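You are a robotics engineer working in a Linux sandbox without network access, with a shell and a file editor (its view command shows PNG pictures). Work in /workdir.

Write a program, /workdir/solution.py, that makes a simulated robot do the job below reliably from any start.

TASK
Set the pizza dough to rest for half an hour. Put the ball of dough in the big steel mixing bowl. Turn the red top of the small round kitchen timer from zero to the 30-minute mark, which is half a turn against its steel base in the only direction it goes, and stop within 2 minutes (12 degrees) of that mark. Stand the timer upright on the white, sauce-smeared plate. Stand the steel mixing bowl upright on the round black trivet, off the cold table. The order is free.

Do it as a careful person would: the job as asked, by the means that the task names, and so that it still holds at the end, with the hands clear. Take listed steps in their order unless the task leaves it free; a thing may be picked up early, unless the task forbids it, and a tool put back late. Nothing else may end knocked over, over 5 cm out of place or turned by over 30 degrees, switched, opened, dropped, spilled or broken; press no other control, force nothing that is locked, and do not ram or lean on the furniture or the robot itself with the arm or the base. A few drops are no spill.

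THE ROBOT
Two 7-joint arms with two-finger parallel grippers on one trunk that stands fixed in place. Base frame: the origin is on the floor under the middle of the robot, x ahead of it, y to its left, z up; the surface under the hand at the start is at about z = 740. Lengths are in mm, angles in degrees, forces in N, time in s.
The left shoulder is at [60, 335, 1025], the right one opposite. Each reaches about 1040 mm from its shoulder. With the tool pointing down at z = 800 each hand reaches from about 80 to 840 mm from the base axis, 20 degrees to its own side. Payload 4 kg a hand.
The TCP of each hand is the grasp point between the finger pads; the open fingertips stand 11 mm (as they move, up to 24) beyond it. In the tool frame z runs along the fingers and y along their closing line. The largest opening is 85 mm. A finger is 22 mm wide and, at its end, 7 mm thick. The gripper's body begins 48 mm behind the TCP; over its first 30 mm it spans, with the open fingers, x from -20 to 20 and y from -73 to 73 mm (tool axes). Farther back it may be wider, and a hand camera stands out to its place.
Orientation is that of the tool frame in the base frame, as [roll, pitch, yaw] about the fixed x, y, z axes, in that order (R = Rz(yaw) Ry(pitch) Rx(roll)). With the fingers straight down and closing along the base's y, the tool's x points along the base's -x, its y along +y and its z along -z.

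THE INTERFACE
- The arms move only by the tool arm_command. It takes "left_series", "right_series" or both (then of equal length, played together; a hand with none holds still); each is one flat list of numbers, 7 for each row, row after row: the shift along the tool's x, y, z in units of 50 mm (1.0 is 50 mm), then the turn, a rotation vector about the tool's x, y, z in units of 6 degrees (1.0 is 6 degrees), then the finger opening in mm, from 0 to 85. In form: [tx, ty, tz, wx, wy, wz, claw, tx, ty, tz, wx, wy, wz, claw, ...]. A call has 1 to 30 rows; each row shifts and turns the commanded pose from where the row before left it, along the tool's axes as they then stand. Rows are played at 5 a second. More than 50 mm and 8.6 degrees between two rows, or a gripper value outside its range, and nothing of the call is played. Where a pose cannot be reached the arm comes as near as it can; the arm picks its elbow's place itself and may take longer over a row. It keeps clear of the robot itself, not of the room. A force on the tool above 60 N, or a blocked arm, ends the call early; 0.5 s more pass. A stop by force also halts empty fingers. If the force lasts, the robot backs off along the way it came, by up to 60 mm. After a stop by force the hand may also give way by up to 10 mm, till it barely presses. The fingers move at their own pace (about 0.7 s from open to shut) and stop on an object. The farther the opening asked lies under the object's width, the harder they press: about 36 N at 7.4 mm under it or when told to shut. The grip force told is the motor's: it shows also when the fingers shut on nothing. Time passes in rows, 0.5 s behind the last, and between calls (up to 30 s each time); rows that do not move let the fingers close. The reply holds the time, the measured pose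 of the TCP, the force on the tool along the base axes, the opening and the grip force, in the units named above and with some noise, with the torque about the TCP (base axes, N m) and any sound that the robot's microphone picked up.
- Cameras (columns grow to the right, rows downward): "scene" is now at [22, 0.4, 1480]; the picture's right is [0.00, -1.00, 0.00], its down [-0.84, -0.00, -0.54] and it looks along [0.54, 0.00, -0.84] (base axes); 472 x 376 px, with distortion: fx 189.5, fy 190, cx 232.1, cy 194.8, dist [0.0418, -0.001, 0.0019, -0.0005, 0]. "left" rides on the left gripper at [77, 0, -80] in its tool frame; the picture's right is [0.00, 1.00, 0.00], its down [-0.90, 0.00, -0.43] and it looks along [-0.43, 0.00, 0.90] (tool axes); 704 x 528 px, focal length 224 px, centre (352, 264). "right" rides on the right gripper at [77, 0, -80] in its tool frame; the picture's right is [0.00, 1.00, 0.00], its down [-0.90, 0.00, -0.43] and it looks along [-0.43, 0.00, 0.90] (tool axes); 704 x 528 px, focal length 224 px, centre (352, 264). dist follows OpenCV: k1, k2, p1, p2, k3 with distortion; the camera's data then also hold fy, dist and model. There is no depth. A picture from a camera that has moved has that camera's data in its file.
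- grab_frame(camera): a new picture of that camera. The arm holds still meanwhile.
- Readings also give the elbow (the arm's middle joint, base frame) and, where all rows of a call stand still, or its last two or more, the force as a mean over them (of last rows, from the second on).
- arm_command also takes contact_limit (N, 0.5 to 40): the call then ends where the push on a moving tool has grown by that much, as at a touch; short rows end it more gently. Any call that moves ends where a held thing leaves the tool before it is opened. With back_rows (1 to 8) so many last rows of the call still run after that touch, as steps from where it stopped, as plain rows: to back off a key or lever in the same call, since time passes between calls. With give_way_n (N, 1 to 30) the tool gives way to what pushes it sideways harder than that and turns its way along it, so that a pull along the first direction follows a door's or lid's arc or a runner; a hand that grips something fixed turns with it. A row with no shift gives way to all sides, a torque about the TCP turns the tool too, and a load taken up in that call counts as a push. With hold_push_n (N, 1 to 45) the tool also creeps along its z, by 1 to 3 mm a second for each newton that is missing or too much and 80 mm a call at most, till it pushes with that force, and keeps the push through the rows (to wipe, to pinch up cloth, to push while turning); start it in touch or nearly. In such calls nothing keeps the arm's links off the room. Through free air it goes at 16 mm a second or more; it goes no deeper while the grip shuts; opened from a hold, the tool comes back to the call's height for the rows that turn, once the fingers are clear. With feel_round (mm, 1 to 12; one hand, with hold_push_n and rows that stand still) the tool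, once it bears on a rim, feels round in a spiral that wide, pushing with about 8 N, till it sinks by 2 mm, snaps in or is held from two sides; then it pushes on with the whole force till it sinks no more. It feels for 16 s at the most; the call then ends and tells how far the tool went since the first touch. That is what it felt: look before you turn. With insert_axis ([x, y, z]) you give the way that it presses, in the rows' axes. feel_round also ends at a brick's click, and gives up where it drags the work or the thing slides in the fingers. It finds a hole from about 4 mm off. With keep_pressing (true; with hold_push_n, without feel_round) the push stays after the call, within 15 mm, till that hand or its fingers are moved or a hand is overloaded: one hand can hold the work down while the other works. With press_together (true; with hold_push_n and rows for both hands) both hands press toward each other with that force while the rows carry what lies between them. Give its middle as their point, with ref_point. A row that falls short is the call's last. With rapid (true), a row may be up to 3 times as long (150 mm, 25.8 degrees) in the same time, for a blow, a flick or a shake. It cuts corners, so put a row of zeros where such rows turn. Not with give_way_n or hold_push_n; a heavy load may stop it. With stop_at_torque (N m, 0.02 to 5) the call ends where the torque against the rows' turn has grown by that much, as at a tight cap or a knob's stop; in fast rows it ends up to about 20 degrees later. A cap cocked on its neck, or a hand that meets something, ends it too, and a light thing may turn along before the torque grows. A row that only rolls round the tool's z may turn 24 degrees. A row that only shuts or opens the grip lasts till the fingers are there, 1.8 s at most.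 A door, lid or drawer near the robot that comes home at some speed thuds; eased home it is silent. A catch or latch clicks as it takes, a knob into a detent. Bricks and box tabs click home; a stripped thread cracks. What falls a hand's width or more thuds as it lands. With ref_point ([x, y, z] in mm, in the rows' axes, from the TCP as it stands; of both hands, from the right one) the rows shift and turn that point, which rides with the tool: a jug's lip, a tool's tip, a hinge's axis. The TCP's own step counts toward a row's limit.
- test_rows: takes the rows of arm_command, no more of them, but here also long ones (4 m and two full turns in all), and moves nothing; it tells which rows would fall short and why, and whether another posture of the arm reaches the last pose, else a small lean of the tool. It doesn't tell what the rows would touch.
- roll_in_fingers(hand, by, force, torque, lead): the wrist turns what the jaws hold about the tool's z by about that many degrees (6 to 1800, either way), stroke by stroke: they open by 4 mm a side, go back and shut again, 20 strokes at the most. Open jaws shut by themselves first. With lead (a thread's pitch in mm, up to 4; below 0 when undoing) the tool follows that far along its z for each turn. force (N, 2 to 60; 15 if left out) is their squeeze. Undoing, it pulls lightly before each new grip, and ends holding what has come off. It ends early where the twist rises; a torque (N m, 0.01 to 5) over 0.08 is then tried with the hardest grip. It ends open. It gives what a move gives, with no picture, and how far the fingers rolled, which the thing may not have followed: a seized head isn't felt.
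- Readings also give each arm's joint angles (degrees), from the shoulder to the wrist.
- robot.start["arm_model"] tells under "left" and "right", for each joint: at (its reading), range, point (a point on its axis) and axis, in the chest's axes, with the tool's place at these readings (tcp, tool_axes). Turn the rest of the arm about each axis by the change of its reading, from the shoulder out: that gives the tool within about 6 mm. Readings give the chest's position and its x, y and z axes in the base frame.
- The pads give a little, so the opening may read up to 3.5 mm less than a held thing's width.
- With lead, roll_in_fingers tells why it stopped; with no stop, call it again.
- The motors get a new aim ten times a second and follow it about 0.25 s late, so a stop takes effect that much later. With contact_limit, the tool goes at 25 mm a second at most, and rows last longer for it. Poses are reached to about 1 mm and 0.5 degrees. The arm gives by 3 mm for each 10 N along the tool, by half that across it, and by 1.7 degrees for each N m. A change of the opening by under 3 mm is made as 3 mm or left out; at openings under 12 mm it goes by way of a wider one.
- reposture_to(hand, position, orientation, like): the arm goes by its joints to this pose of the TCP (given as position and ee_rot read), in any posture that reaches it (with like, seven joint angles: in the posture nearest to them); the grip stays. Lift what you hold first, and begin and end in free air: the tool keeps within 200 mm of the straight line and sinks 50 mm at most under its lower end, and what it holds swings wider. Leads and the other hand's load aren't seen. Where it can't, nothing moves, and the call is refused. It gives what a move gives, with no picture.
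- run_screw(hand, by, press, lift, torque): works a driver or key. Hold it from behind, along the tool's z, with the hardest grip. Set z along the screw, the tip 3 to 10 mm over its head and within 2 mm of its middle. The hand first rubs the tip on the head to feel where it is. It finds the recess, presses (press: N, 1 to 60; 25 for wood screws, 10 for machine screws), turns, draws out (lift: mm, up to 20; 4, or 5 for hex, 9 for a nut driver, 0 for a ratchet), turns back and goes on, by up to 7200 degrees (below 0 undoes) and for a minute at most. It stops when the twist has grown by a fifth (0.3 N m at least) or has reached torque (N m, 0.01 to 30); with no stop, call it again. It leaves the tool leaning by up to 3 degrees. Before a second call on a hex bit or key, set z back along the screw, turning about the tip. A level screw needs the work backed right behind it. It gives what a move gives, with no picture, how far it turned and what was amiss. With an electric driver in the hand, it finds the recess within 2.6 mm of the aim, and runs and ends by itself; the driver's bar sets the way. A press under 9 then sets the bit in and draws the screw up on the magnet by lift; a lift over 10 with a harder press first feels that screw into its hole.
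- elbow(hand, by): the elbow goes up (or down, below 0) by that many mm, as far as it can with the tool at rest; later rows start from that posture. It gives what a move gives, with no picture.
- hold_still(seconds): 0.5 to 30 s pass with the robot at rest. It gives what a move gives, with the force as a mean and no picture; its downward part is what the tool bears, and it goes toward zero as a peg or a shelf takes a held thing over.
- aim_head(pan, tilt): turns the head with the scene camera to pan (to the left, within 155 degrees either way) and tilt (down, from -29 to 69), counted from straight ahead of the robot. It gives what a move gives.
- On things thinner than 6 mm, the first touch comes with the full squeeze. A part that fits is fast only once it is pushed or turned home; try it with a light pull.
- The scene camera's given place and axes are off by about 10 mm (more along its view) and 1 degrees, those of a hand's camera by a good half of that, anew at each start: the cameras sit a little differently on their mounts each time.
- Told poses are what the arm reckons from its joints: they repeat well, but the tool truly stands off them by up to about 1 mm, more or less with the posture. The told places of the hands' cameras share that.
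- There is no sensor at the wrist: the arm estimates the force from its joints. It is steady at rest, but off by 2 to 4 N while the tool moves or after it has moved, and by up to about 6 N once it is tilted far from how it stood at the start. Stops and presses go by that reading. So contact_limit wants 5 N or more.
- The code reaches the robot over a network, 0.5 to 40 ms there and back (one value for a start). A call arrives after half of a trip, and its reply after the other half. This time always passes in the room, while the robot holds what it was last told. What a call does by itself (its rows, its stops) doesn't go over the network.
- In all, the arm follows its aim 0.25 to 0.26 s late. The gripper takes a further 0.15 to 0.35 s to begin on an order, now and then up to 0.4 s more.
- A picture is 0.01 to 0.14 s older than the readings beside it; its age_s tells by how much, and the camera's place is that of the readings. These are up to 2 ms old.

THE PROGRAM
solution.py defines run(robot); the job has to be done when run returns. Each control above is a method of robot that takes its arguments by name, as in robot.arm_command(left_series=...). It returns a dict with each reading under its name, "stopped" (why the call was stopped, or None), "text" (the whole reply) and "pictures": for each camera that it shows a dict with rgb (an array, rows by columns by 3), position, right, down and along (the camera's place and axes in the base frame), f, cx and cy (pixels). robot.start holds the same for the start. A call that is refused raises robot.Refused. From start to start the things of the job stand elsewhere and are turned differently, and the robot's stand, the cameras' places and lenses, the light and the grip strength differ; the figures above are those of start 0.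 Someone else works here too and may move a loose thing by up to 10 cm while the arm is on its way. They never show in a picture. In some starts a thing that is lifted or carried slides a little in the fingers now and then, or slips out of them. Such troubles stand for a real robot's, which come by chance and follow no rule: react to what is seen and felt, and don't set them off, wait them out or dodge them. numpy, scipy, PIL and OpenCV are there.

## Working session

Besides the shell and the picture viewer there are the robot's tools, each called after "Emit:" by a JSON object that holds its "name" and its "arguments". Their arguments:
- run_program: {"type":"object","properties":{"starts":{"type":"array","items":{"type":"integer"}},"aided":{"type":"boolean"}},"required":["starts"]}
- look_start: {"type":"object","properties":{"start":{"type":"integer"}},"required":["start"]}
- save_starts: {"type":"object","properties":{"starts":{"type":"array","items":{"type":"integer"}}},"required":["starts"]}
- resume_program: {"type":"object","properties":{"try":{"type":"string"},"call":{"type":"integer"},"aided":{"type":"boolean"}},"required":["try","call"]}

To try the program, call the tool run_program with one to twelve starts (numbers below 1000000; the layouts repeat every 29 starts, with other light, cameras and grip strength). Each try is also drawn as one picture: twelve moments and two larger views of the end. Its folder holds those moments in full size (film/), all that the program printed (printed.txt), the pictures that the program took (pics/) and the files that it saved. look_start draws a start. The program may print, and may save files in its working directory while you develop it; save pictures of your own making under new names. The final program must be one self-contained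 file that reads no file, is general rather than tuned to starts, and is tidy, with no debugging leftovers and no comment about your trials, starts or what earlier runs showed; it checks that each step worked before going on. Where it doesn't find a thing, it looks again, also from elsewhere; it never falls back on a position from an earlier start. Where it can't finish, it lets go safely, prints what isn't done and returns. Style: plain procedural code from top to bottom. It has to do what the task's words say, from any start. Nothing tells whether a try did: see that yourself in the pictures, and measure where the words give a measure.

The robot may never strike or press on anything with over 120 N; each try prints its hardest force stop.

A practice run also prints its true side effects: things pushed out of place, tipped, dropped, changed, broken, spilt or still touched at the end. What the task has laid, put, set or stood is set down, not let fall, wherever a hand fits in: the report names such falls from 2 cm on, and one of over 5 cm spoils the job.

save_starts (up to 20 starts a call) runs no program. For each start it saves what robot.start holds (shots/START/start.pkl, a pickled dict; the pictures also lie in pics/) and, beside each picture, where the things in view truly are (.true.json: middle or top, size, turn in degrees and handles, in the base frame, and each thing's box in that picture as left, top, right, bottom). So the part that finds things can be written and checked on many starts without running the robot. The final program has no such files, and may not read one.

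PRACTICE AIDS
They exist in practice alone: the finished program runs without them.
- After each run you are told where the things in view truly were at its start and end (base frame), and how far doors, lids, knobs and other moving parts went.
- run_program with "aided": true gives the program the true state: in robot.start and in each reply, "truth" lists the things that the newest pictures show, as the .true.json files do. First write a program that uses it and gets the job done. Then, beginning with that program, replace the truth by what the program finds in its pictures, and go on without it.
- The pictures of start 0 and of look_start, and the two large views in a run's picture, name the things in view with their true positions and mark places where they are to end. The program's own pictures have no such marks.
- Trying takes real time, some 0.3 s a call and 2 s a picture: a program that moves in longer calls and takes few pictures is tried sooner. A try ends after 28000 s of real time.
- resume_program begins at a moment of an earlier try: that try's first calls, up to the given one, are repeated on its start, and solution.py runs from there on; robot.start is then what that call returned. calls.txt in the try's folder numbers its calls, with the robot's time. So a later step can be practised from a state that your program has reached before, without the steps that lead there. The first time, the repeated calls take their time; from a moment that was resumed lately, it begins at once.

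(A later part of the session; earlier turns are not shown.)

View /workdir/runs/034_start426417/film.png

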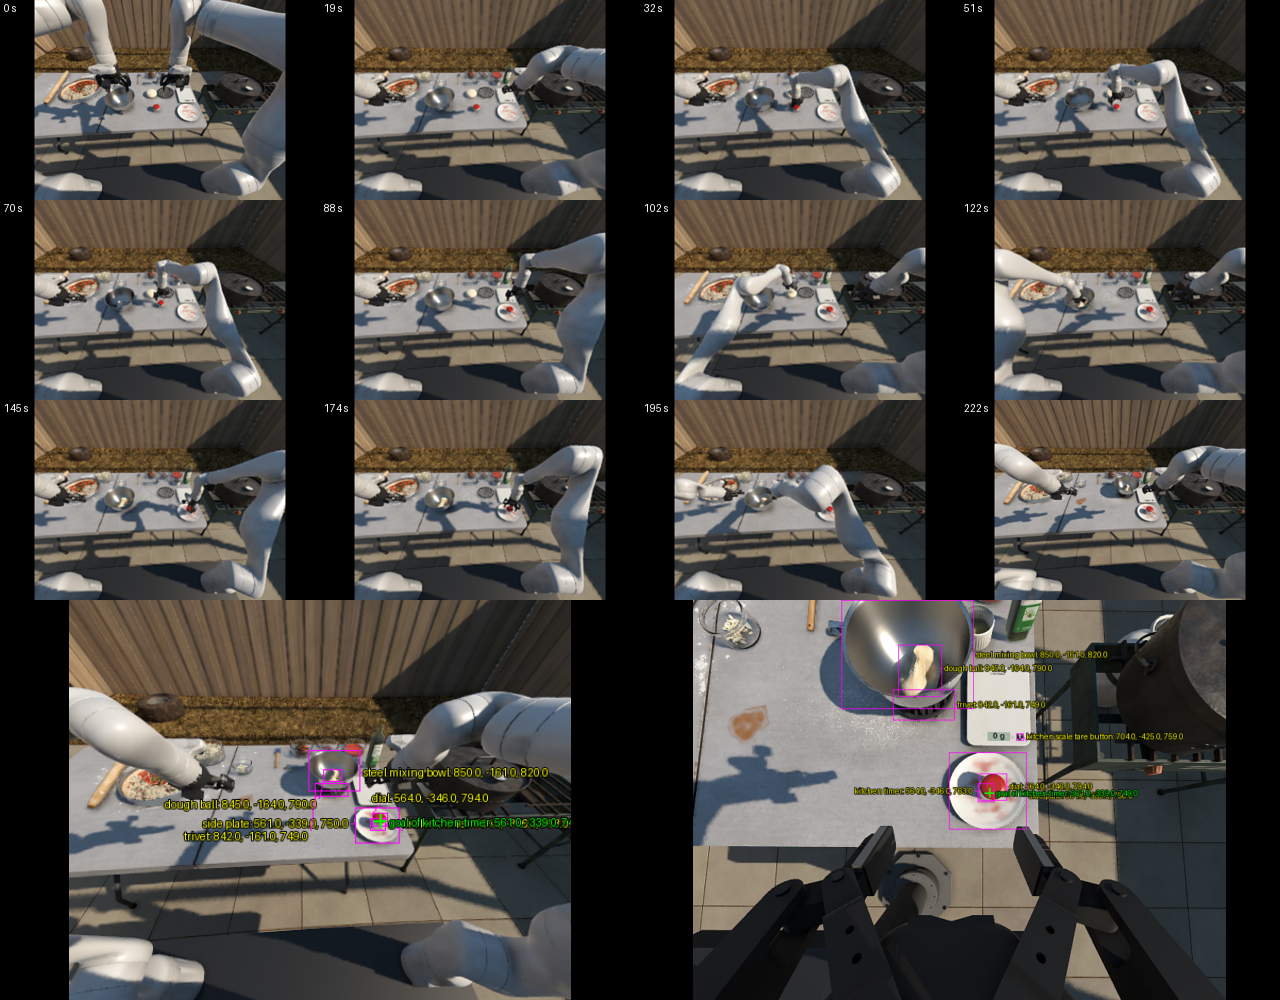

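```bash
cd /workdir && grep -n "^def " solution.py | tr '\n' ' '; echo; awk '/^def put_timer_on_plate/,/^def wind/' solution.py | head -200
```

```text
78:def direction(degrees): 84:def bearing(vector): 88:def wrap(degrees): 92:def apart(a, b): 97:def at_height(point, z): 101:def rings(place, outline): 107:def tool_axes(pose): 112:def make_pose(point, heading, tilt=0.0, cant=0.0): 116:def shifted(poses, shift): 121:def drawn_back(poses, distance): 127:def lifted_to(poses, z): 132:def mirrored(pose): 138:def project(view, points): 147:def sample(image, pixels): 152:def hide(view, points): 158:def fit_camera_mount(pictures): 192:def make_view(picture, mount, table_colour): 206:def hide_gripper(view, pose, gap): 219:def without_bowl(view, place): 226:def level_grid(middle, half, z): 233:def from_above(view, grid): 240:def measure_table_colour(view): 249:def redness(colour): 253:def search_grid(near, radius, z): 260:def offsets(radius): 266:def spread_over(values, kernel): 271:def share_within(marked, seen, inner, outer): 278:def circle_match(colour, usable, radii): 292:def best_place(grid, score, radius, foot): 299:def find_bowl(view, near, foot): 306:def find_plate(view, near, foot): 314:def find_trivet(view, near, foot): 323:def doughiness(view, colour): 332:def find_dough(view, near, foot): 343:def bowl_holds_dough(view, place): 351:def fit_timer_cap(view, patch, grid, usable, foot): 366:def find_timer(view, near, foot): 385:def unroll_timer(view, place): 398:def read_dial(sightings, least, most): 420:def arm_heading(hand, point): 424:def measured_pose(bot, hand): 433:def rows_along(path, opening): 443:def try_move(bot, goals, step=40.0, turn=7.0, **options): 459:def move(bot, goals, slack=0.0, **options): 466:def aims(bot, hands): 470:def set_jaws(bot, hands, opening):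 475:def holds(bot, hand, least=5.0, most=OPEN): 480:def rise(bot): 489:def untwist(bot): 502:def travel(bot, goals, opening): 511:def lower(bot, goals, leeway): 521:def release(bot, opening=OPEN): 527:def let_go(bot): 546:def spare_reach(poses): 552:def spare_torque(poses, weight): 565:def room_beside(pose, **places): 575:def choose_pose(hand, point, tilts, **places): 589:def needed(plan, what): 595:def rim_pose(bowl, hand, azimuth, tilt, depth=RIM_GRIP_DEPTH): 601:def bowl_grip(bowl, tilt): 605:def way_in(poses, weight, **places): 615:def plan_timer(timer, plate, **places): 626:def plan_dough(dough, bowl): 638:def plan_bowl(bowl, trivet): 647:def lift_needed(start, end, radius, **places): 659:def look(bot, hand): 670:def where(bot, thing): 676:def places_of(bot, *things): 680:def within(bot, thing, other, distance): 684:def locate(bot, thing, views, near=None): 701:def account_for(bot, thing, views): 714:def survey(bot): 729:def look_again(bot, thing, *cameras): 737:def close_in(bot, thing, stages, opening=OPEN, slack=10.0): 752:def take_hold(bot, hands, opening, widths): 762:def draw(bot, way): 769:def lift(bot, height): 774:def carry_over(bot, target, hand, pose): 791:def timer_stages(hand, grip): 796:def timer_is_on_plate(bot): 800:def timer_slide(bot, hand): 806:def put_timer_on_plate(bot): 824:def timer_bounds(bot): 831:def timer_is_set(bot): 835:def timer_is_dealt_with(bot): 840:def read_timer(bot, hand): 861:def turn_cap(bot, hand, angle): 881:def set_timer(bot): 903:def bowl_stands_well(bot, bowl): 910:def slide_bowl(bot): 924:def dough_is_in_bowl(bot): 928:def put_dough_in_bowl(bot): 952:def bowl_is_on_trivet(bot): 956:def put_bowl_on_trivet(bot): 993:def see_to(bot, step, is_done): 1007:def run(robot): 
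def put_timer_on_plate(bot):
    timer, plate, others = where(bot, "timer"), where(bot, "plate"), places_of(bot, "bowl", "dough")
    hand, grip, rest = needed(plan_timer(timer, plate, **others), "carry the timer to the plate")
    stages = timer_stages(hand, grip)
    if apart(timer, plate) < PLATE_RADIUS + TIMER_RADIUS + 15:
        stages.pop()  # it may lean on the plate's rim, and is then not recognised from close by
    close_in(bot, "timer", stages)
    take_hold(bot, [hand], 0.0, (55, 76))
    lift(bot, lift_needed(timer, plate, 50, **others))
    if timer_slide(bot, hand) > 10:
        raise Setback("the timer has slid down in the jaws")
    carry_over(bot, "plate", hand, make_pose(at_height(rest, bot.carried_at), *rest[3:]))
    lower(bot, shifted(aims(bot, [hand]), (rest[2] - bot.carried_at) * UP), 8.0)
    if not holds(bot, hand):
        raise Setback("the timer has slipped out of the jaws")
    release(bot)


def timer_bounds(bot):
    """The least and the most that the timer is wound by now, going by its last reading."""
    reading, clock = bot.timer_read
    least = max(0.0, reading - TIMER_RUN_DOWN * (bot.reading["clock"] - clock))
    return least, least + bot.turned_since_read


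def timer_is_set(bot):
    return all(abs(bound - TIMER_MARK) < 9 for bound in timer_bounds(bot))


def timer_is_dealt_with(bot):
    """A timer that neither hand's camera can read is left as it was turned."""
    return timer_is_set(bot) or bot.failed_readings >= len(HANDS)


def read_timer(bot, hand):
    """Roll the open jaws round the timer to read it from all sides. This also finds its exact middle."""
    over = bot.aim[hand][:3]
    sightings = []
    for rolls in (range(-150, 151, 60), range(120, -121, -60)):
        for roll in rolls:
            move(bot, {hand: make_pose(over, arm_heading(hand, over) + roll)}, turn=18.0)
            view = look(bot, hand)
            if locate(bot, "timer", [view], bot.places["timer"]):
                sightings.append((view, bot.places["timer"]))
            if apart(bot.places["timer"], over) > 12:
                raise Setback("the timer has been moved")
        reading = read_dial(sightings, *timer_bounds(bot)) if len(sightings) >= 6 else None
        if reading is not None:
            bot.places["timer"] = np.median([place for _, place in sightings], axis=0)
            bot.timer_read, bot.turned_since_read = (reading, bot.reading["clock"]), 0.0
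            return
    bot.failed_readings += 1
    raise Setback("the timer can't be read")


def turn_cap(bot, hand, angle):
    """Turn the cap clockwise, pressing it down so that friction keeps the base from turning along."""
    over = bot.places["timer"] + TIMER_WIND_HEIGHT * UP
    heading = arm_heading(hand, over) + angle / 2
    move(bot, {hand: make_pose(bot.aim[hand][:3], heading)}, turn=18.0)
    move(bot, {hand: make_pose(over, heading)})
    try:
        set_jaws(bot, [hand], 0.0)
        if not holds(bot, hand, 55, 68):
            raise Setback("the jaws did not get hold of the timer's cap")
        push = min(0.75 * bot.reading[hand + "_grasp_force"], 35.0)
        standing = rows_along([bot.aim[hand]] * 6, 0.0)
        bot.reading = bot.robot.arm_command(**{hand + "_series": standing}, hold_push_n=push)
        bot.turned_since_read += angle
        move(bot, {hand: make_pose(over, heading - angle)}, turn=10.0, hold_push_n=push)
    finally:
        set_jaws(bot, [hand], OPEN)
        rise(bot)


def set_timer(bot):
    """Turn the cap by what is lacking and read the dial, until it shows the mark."""
    over = where(bot, "timer") + TIMER_WIND_HEIGHT * UP
    hand, other = sorted(HANDS, key=lambda hand: apart(SHOULDER[hand], over))
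    if bot.failed_readings and choose_pose(other, over, [0]) is not None:
        hand = other
    if min(room_beside(make_pose(over, roll), **places_of(bot, "bowl", "dough")) for roll in range(0, 360, 15)) < 8:
        raise Setback("there is no room to turn the timer")
    for _ in range(6):
        over = bot.places["timer"] + TIMER_WIND_HEIGHT * UP
        close_in(bot, "timer", timer_stages(hand, make_pose(over, arm_heading(hand, over))))
        if bot.turned_since_read:
            read_timer(bot, hand)
        lacking = WIND_TO - timer_bounds(bot)[1]
        if lacking < 9.5:
            return
        turn_cap(bot, hand, lacking)
    raise Setback("the cap does not follow the hand")


# ---------------------------------------------------------------- the dough and the bowl

def bowl_stands_well(bot, bowl):
    """Whether a bowl at this place is within reach of both hands and lets the dough be put in."""
    return (spare_reach(bowl_grip(bowl, 50)) > 5
            and (dough_is_in_bowl(bot) or "dough" not in bot.places
                 or plan_dough(bot.places["dough"], bowl) is not None))


def slide_bowl(bot):
    """Draw the bowl by its rim over the table to a place where it stands well."""
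    bowl, plate = where(bot, "bowl"), where(bot, "plate")
    ways = (length * direction(azimuth) for length in (60, 100, 150) for azimuth in (180.0, 150.0, 120.0, 210.0))
    way = needed(next((way for way in ways if apart(bowl + way, plate) > BOWL_RADIUS + PLATE_RADIUS + 20
                       and bowl_stands_well(bot, bowl + 0.7 * way)), None), "move the bowl")
    grip = {"left": rim_pose(bowl, "left", bearing(way) % 360, 0.0, RIM_GRIP_DEPTH / 2)}
    close_in(bot, "bowl", [drawn_back(grip, 55), grip], RIM_OPENING)
    take_hold(bot, ["left"], 0.0, (6, 34))
    draw(bot, way)
    release(bot, RIM_OPENING)
    survey(bot)


def dough_is_in_bowl(bot):
    return within(bot, "dough", "bowl", 1)


def put_dough_in_bowl(bot):
    """The dough is wider than the jaws, so they are sunk into it and pinch it."""
    if "dough" in bot.places and not bowl_stands_well(bot, where(bot, "bowl")):
        slide_bowl(bot)
    bowl = where(bot, "bowl")
    grip, way, rest = needed(plan_dough(where(bot, "dough"), bowl), "take the dough")
    stages = [lifted_to({"left": grip}, TABLE_Z + DOUGH_HEIGHT + over) for over in (80, 35)]
    close_in(bot, "dough", stages, slack=20.0)
    move(bot, shifted(aims(bot, ["left"]), (grip[2] - DOUGH_PRESS - bot.aim["left"][2]) * UP), step=8.0)
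    take_hold(bot, ["left"], DOUGH_PINCH[0], (5, OPEN))
    for _ in range(TRIES):
        if bot.reading["left_finger_gap"] > DOUGH_PINCH[0] + 12:
            set_jaws(bot, ["left"], DOUGH_PINCH[0])
    draw(bot, (TABLE_Z + DOUGH_HANG - bot.aim["left"][2]) * UP)
    draw(bot, way)
    lift(bot, BOWL_HEIGHT + CLEARANCE)
    bot.opening["left"] = DOUGH_PINCH[1]
    carry_over(bot, "bowl", "left", make_pose(at_height(bot.places["bowl"], bot.carried_at), *rest[3:]))
    rest = shifted(aims(bot, ["left"]), (rest[2] - bot.aim["left"][2]) * UP)
    move(bot, shifted(rest, 35 * UP), step=25.0)
    try_move(bot, rest, step=5.0, contact_limit=TOUCH)
    release(bot)


def bowl_is_on_trivet(bot):
    return within(bot, "bowl", "trivet", 28)


def put_bowl_on_trivet(bot):
    """The hands take the rim from both sides, so that the bowl stays level."""
    if spare_reach(bowl_grip(where(bot, "bowl"), 55)) < 0:
        slide_bowl(bot)
    bowl, trivet = where(bot, "bowl"), where(bot, "trivet")
    height = lift_needed(bowl, trivet, 100, **places_of(bot, "timer", "dough"))
    tilt = plan_bowl(bowl, trivet)
    grip = bowl_grip(bowl, tilt)
    way = needed(way_in(grip, BOWL_WEIGHT + DOUGH_WEIGHT), "lift the bowl")
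    close_in(bot, "bowl", [drawn_back(grip, 60), grip], RIM_OPENING)
    take_hold(bot, HANDS, 0.0, (6, 34))
    if apart(bowl, trivet) > BOWL_RADIUS + TRIVET_RADIUS:
        draw(bot, way)
        bot.places["bowl"] = bot.places["bowl"] + way
    lift(bot, TABLE_Z + height - bowl[2])
    # The bowl hides the trivet once it is over it, so the last looks are taken from just short of there.
    for short in (190, 150, 150, 150):
        way = bot.places["bowl"] - bot.places["trivet"]
        if apart(way, (0, 0)) < short - 1:
            break
        bot.places["bowl"] = bot.places["trivet"] + short * direction(bearing(way)) + height * UP
        move(bot, bowl_grip(bot.places["bowl"], tilt), step=18.0)
        if look_again(bot, "trivet", ["right"], ["left"]) < 6 and short < 190:
            break
    bot.places["bowl"] = bot.places["trivet"] + TRIVET_HEIGHT * UP
    rest = bowl_grip(bot.places["bowl"] - BOWL_SWING, tilt)
    move(bot, shifted(rest, (height - TRIVET_HEIGHT) * UP), slack=12.0, step=18.0)
    higher = lower(bot, rest, 14.0)
    if not all(holds(bot, hand) for hand in HANDS):
        raise Setback("the bowl has slipped out of the jaws")
    if higher < -11:
        raise Setback("the trivet is not under the bowl")
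    release(bot, RIM_OPENING)


# ---------------------------------------------------------------- the job

def see_to(bot, step, is_done):
    """Do a step and look the table over, until the step is seen to be done or its tries are used up."""
    for _ in range(TRIES):
        if is_done(bot):
            return
        untwist(bot)
        try:
            step(bot)
        except (Setback, bot.robot.Refused) as setback:
            print(f"Setback in {step.__name__}: {setback}")
            let_go(bot)
        survey(bot)
```

```bash
cd /workdir && cmp solution.py sol_v2.py && python3 - <<'E'
import json, numpy as np, cv2
from PIL import Image, ImageDraw
sets = {"runs/034_start426417": ["007","011","014","027","031","034","042","046","049"], "runs/033_start49468": ["007","011","014","022","026","029"]}
for d, ns in sets.items():
    for n in ns:
        im = np.array(Image.open(f"{d}/pics/{n}_right.png").convert("RGB")).astype(float)
        c = json.load(open(f"{d}/pics/{n}_right.json"))
        r,g,b = im[...,0],im[...,1],im[...,2]
        m = ((r>1.9*g)&(r>1.9*b)&(r>50)).astype(np.uint8)
        k,l,s,cen = cv2.connectedComponentsWithStats(m)
        out=[]
        try:
            P,R,D,A = (np.array(c[q]) for q in ("position","right","down","along"))
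        except KeyError:
            print(c); raise
        for i in np.argsort(-s[1:,4])[:4]+1:
            v = A + R*(cen[i,0]-c["cx"])/c["f"] + D*(cen[i,1]-c["cy"])/c["f"]
            p = P + v*(790-P[2])/v[2]
            if 350<p[0]<800 and abs(p[1])<330: out.append((int(s[i,4]), p[:2].round().tolist()))
        print(d, n, "cam", P.round(), out[:1])
sheet = Image.new("RGB",(4*440,2*330))
for row,(d,ns) in enumerate([("runs/034_start426417",["027","031","034","042"]),("runs/033_start49468",["007","011","014","022"])]):
    for col,n in enumerate(ns):
        im = Image.open(f"{d}/pics/{n}_right.png").convert("RGB").resize((440,330))
        ImageDraw.Draw(im).text((4,4), d[-11:]+" "+n, fill=(255,255,0))
        sheet.paste(im,(col*440,row*330))
sheet.save("/tmp/touch_sheet.png")
E
sed -n 729,760p solution.py; sed -n 791,795p solution.py
```

```text
runs/034_start426417 007 cam [ 508. -259. 1188.] [(903, [614.0, -39.0])]
runs/034_start426417 011 cam [ 676.   -5. 1010.] [(2411, [611.0, -37.0])]
runs/034_start426417 014 cam [676.  -6. 931.] [(4779, [612.0, -37.0])]
runs/034_start426417 027 cam [ 508. -259. 1187.] [(891, [616.0, -38.0])]
runs/034_start426417 031 cam [ 679.   -8. 1011.] [(2376, [613.0, -36.0])]
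runs/034_start426417 034 cam [679.  -7. 930.] [(4832, [615.0, -38.0])]
runs/034_start426417 042 cam [ 510. -260. 1188.] [(861, [662.0, -85.0])]
runs/034_start426417 046 cam [ 728.  -58. 1011.] [(2404, [659.0, -83.0])]
runs/034_start426417 049 cam [728. -61. 931.] [(4738, [660.0, -84.0])]
runs/033_start49468 007 cam [ 506. -261. 1187.] [(989, [425.0, 25.0])]
runs/033_start49468 011 cam [ 484.   77. 1010.] [(2435, [428.0, 24.0])]
runs/033_start49468 014 cam [485.  80. 931.] [(4622, [429.0, 24.0])]
runs/033_start49468 022 cam [ 506. -260. 1188.] [(933, [469.0, -7.0])]
runs/033_start49468 026 cam [ 533.   43. 1009.] [(2418, [472.0, -8.0])]
runs/033_start49468 029 cam [534.  40. 930.] [(4880, [472.0, -10.0])]
def look_again(bot, thing, *cameras):
    """Find a thing anew, with one group of hands' cameras after the other. Give how far off it was."""
    before = where(bot, thing)
    if not any(locate(bot, thing, [look(bot, hand) for hand in hands], before) for hands in cameras):
        raise Setback(f"the {thing} is no longer where it was")
    return apart(before, bot.places[thing])


def close_in(bot, thing, stages, opening=OPEN, slack=10.0):
    """Bring open hands up to a thing in stages, aiming each stage by a new look."""
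    planned = where(bot, thing)
    travel(bot, stages[0], opening)
    for number, stage in enumerate(stages):
        before = bot.places[thing]
        views = [look(bot, hand) for hand in stage]
        if not locate(bot, thing, views, before) or apart(before, bot.places[thing]) > slack + 15 * (number == 0):
            raise Setback(f"the {thing} is no longer where it was")
        if number == 0 and thing != "bowl" and locate(bot, "bowl", views, where(bot, "bowl")):
            if min(room_beside(pose, bowl=bot.places["bowl"]) for pose in stages[-1].values()) < 3:
                raise Setback("the bowl has come into the way")
        move(bot, shifted(stage, bot.places[thing] - planned), step=5.0, contact_limit=TOUCH)


def take_hold(bot, hands, opening, widths):
    """Shut the jaws on a thing whose width is in the given range."""
    set_jaws(bot, hands, opening)
    if not all(holds(bot, hand, *widths) for hand in hands):
        set_jaws(bot, hands, OPEN)
        raise Setback("the jaws did not get a proper hold")
    bot.taken_at = aims(bot, hands)
    bot.carried_at = bot.aim[hands[0]][2]

def timer_stages(hand, grip):
    """Above the timer, astride it, and astride it again after a look from there."""
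    return [lifted_to({hand: grip}, TABLE_Z + 110), {hand: grip}, {hand: grip}]
```

View /tmp/touch_sheet.png

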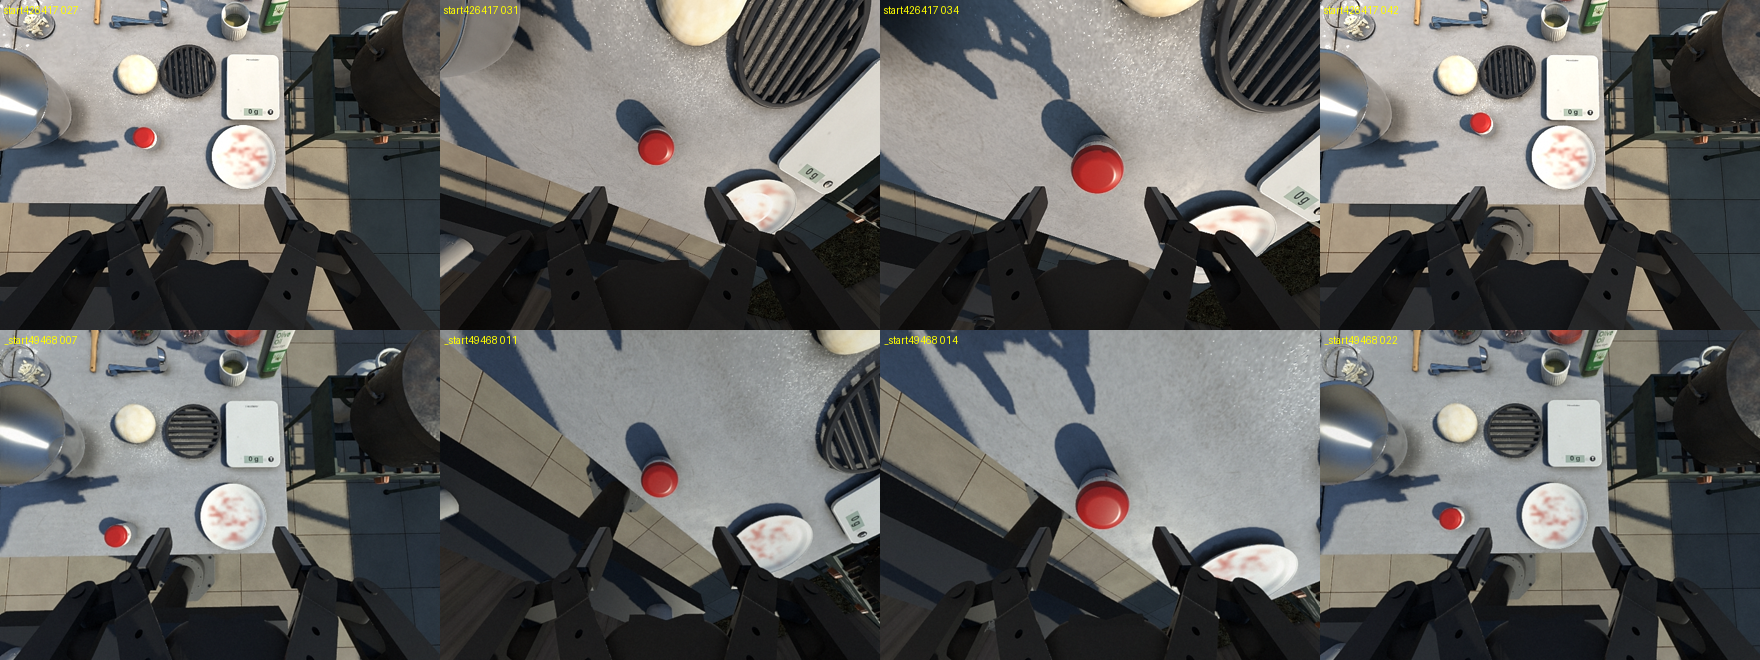

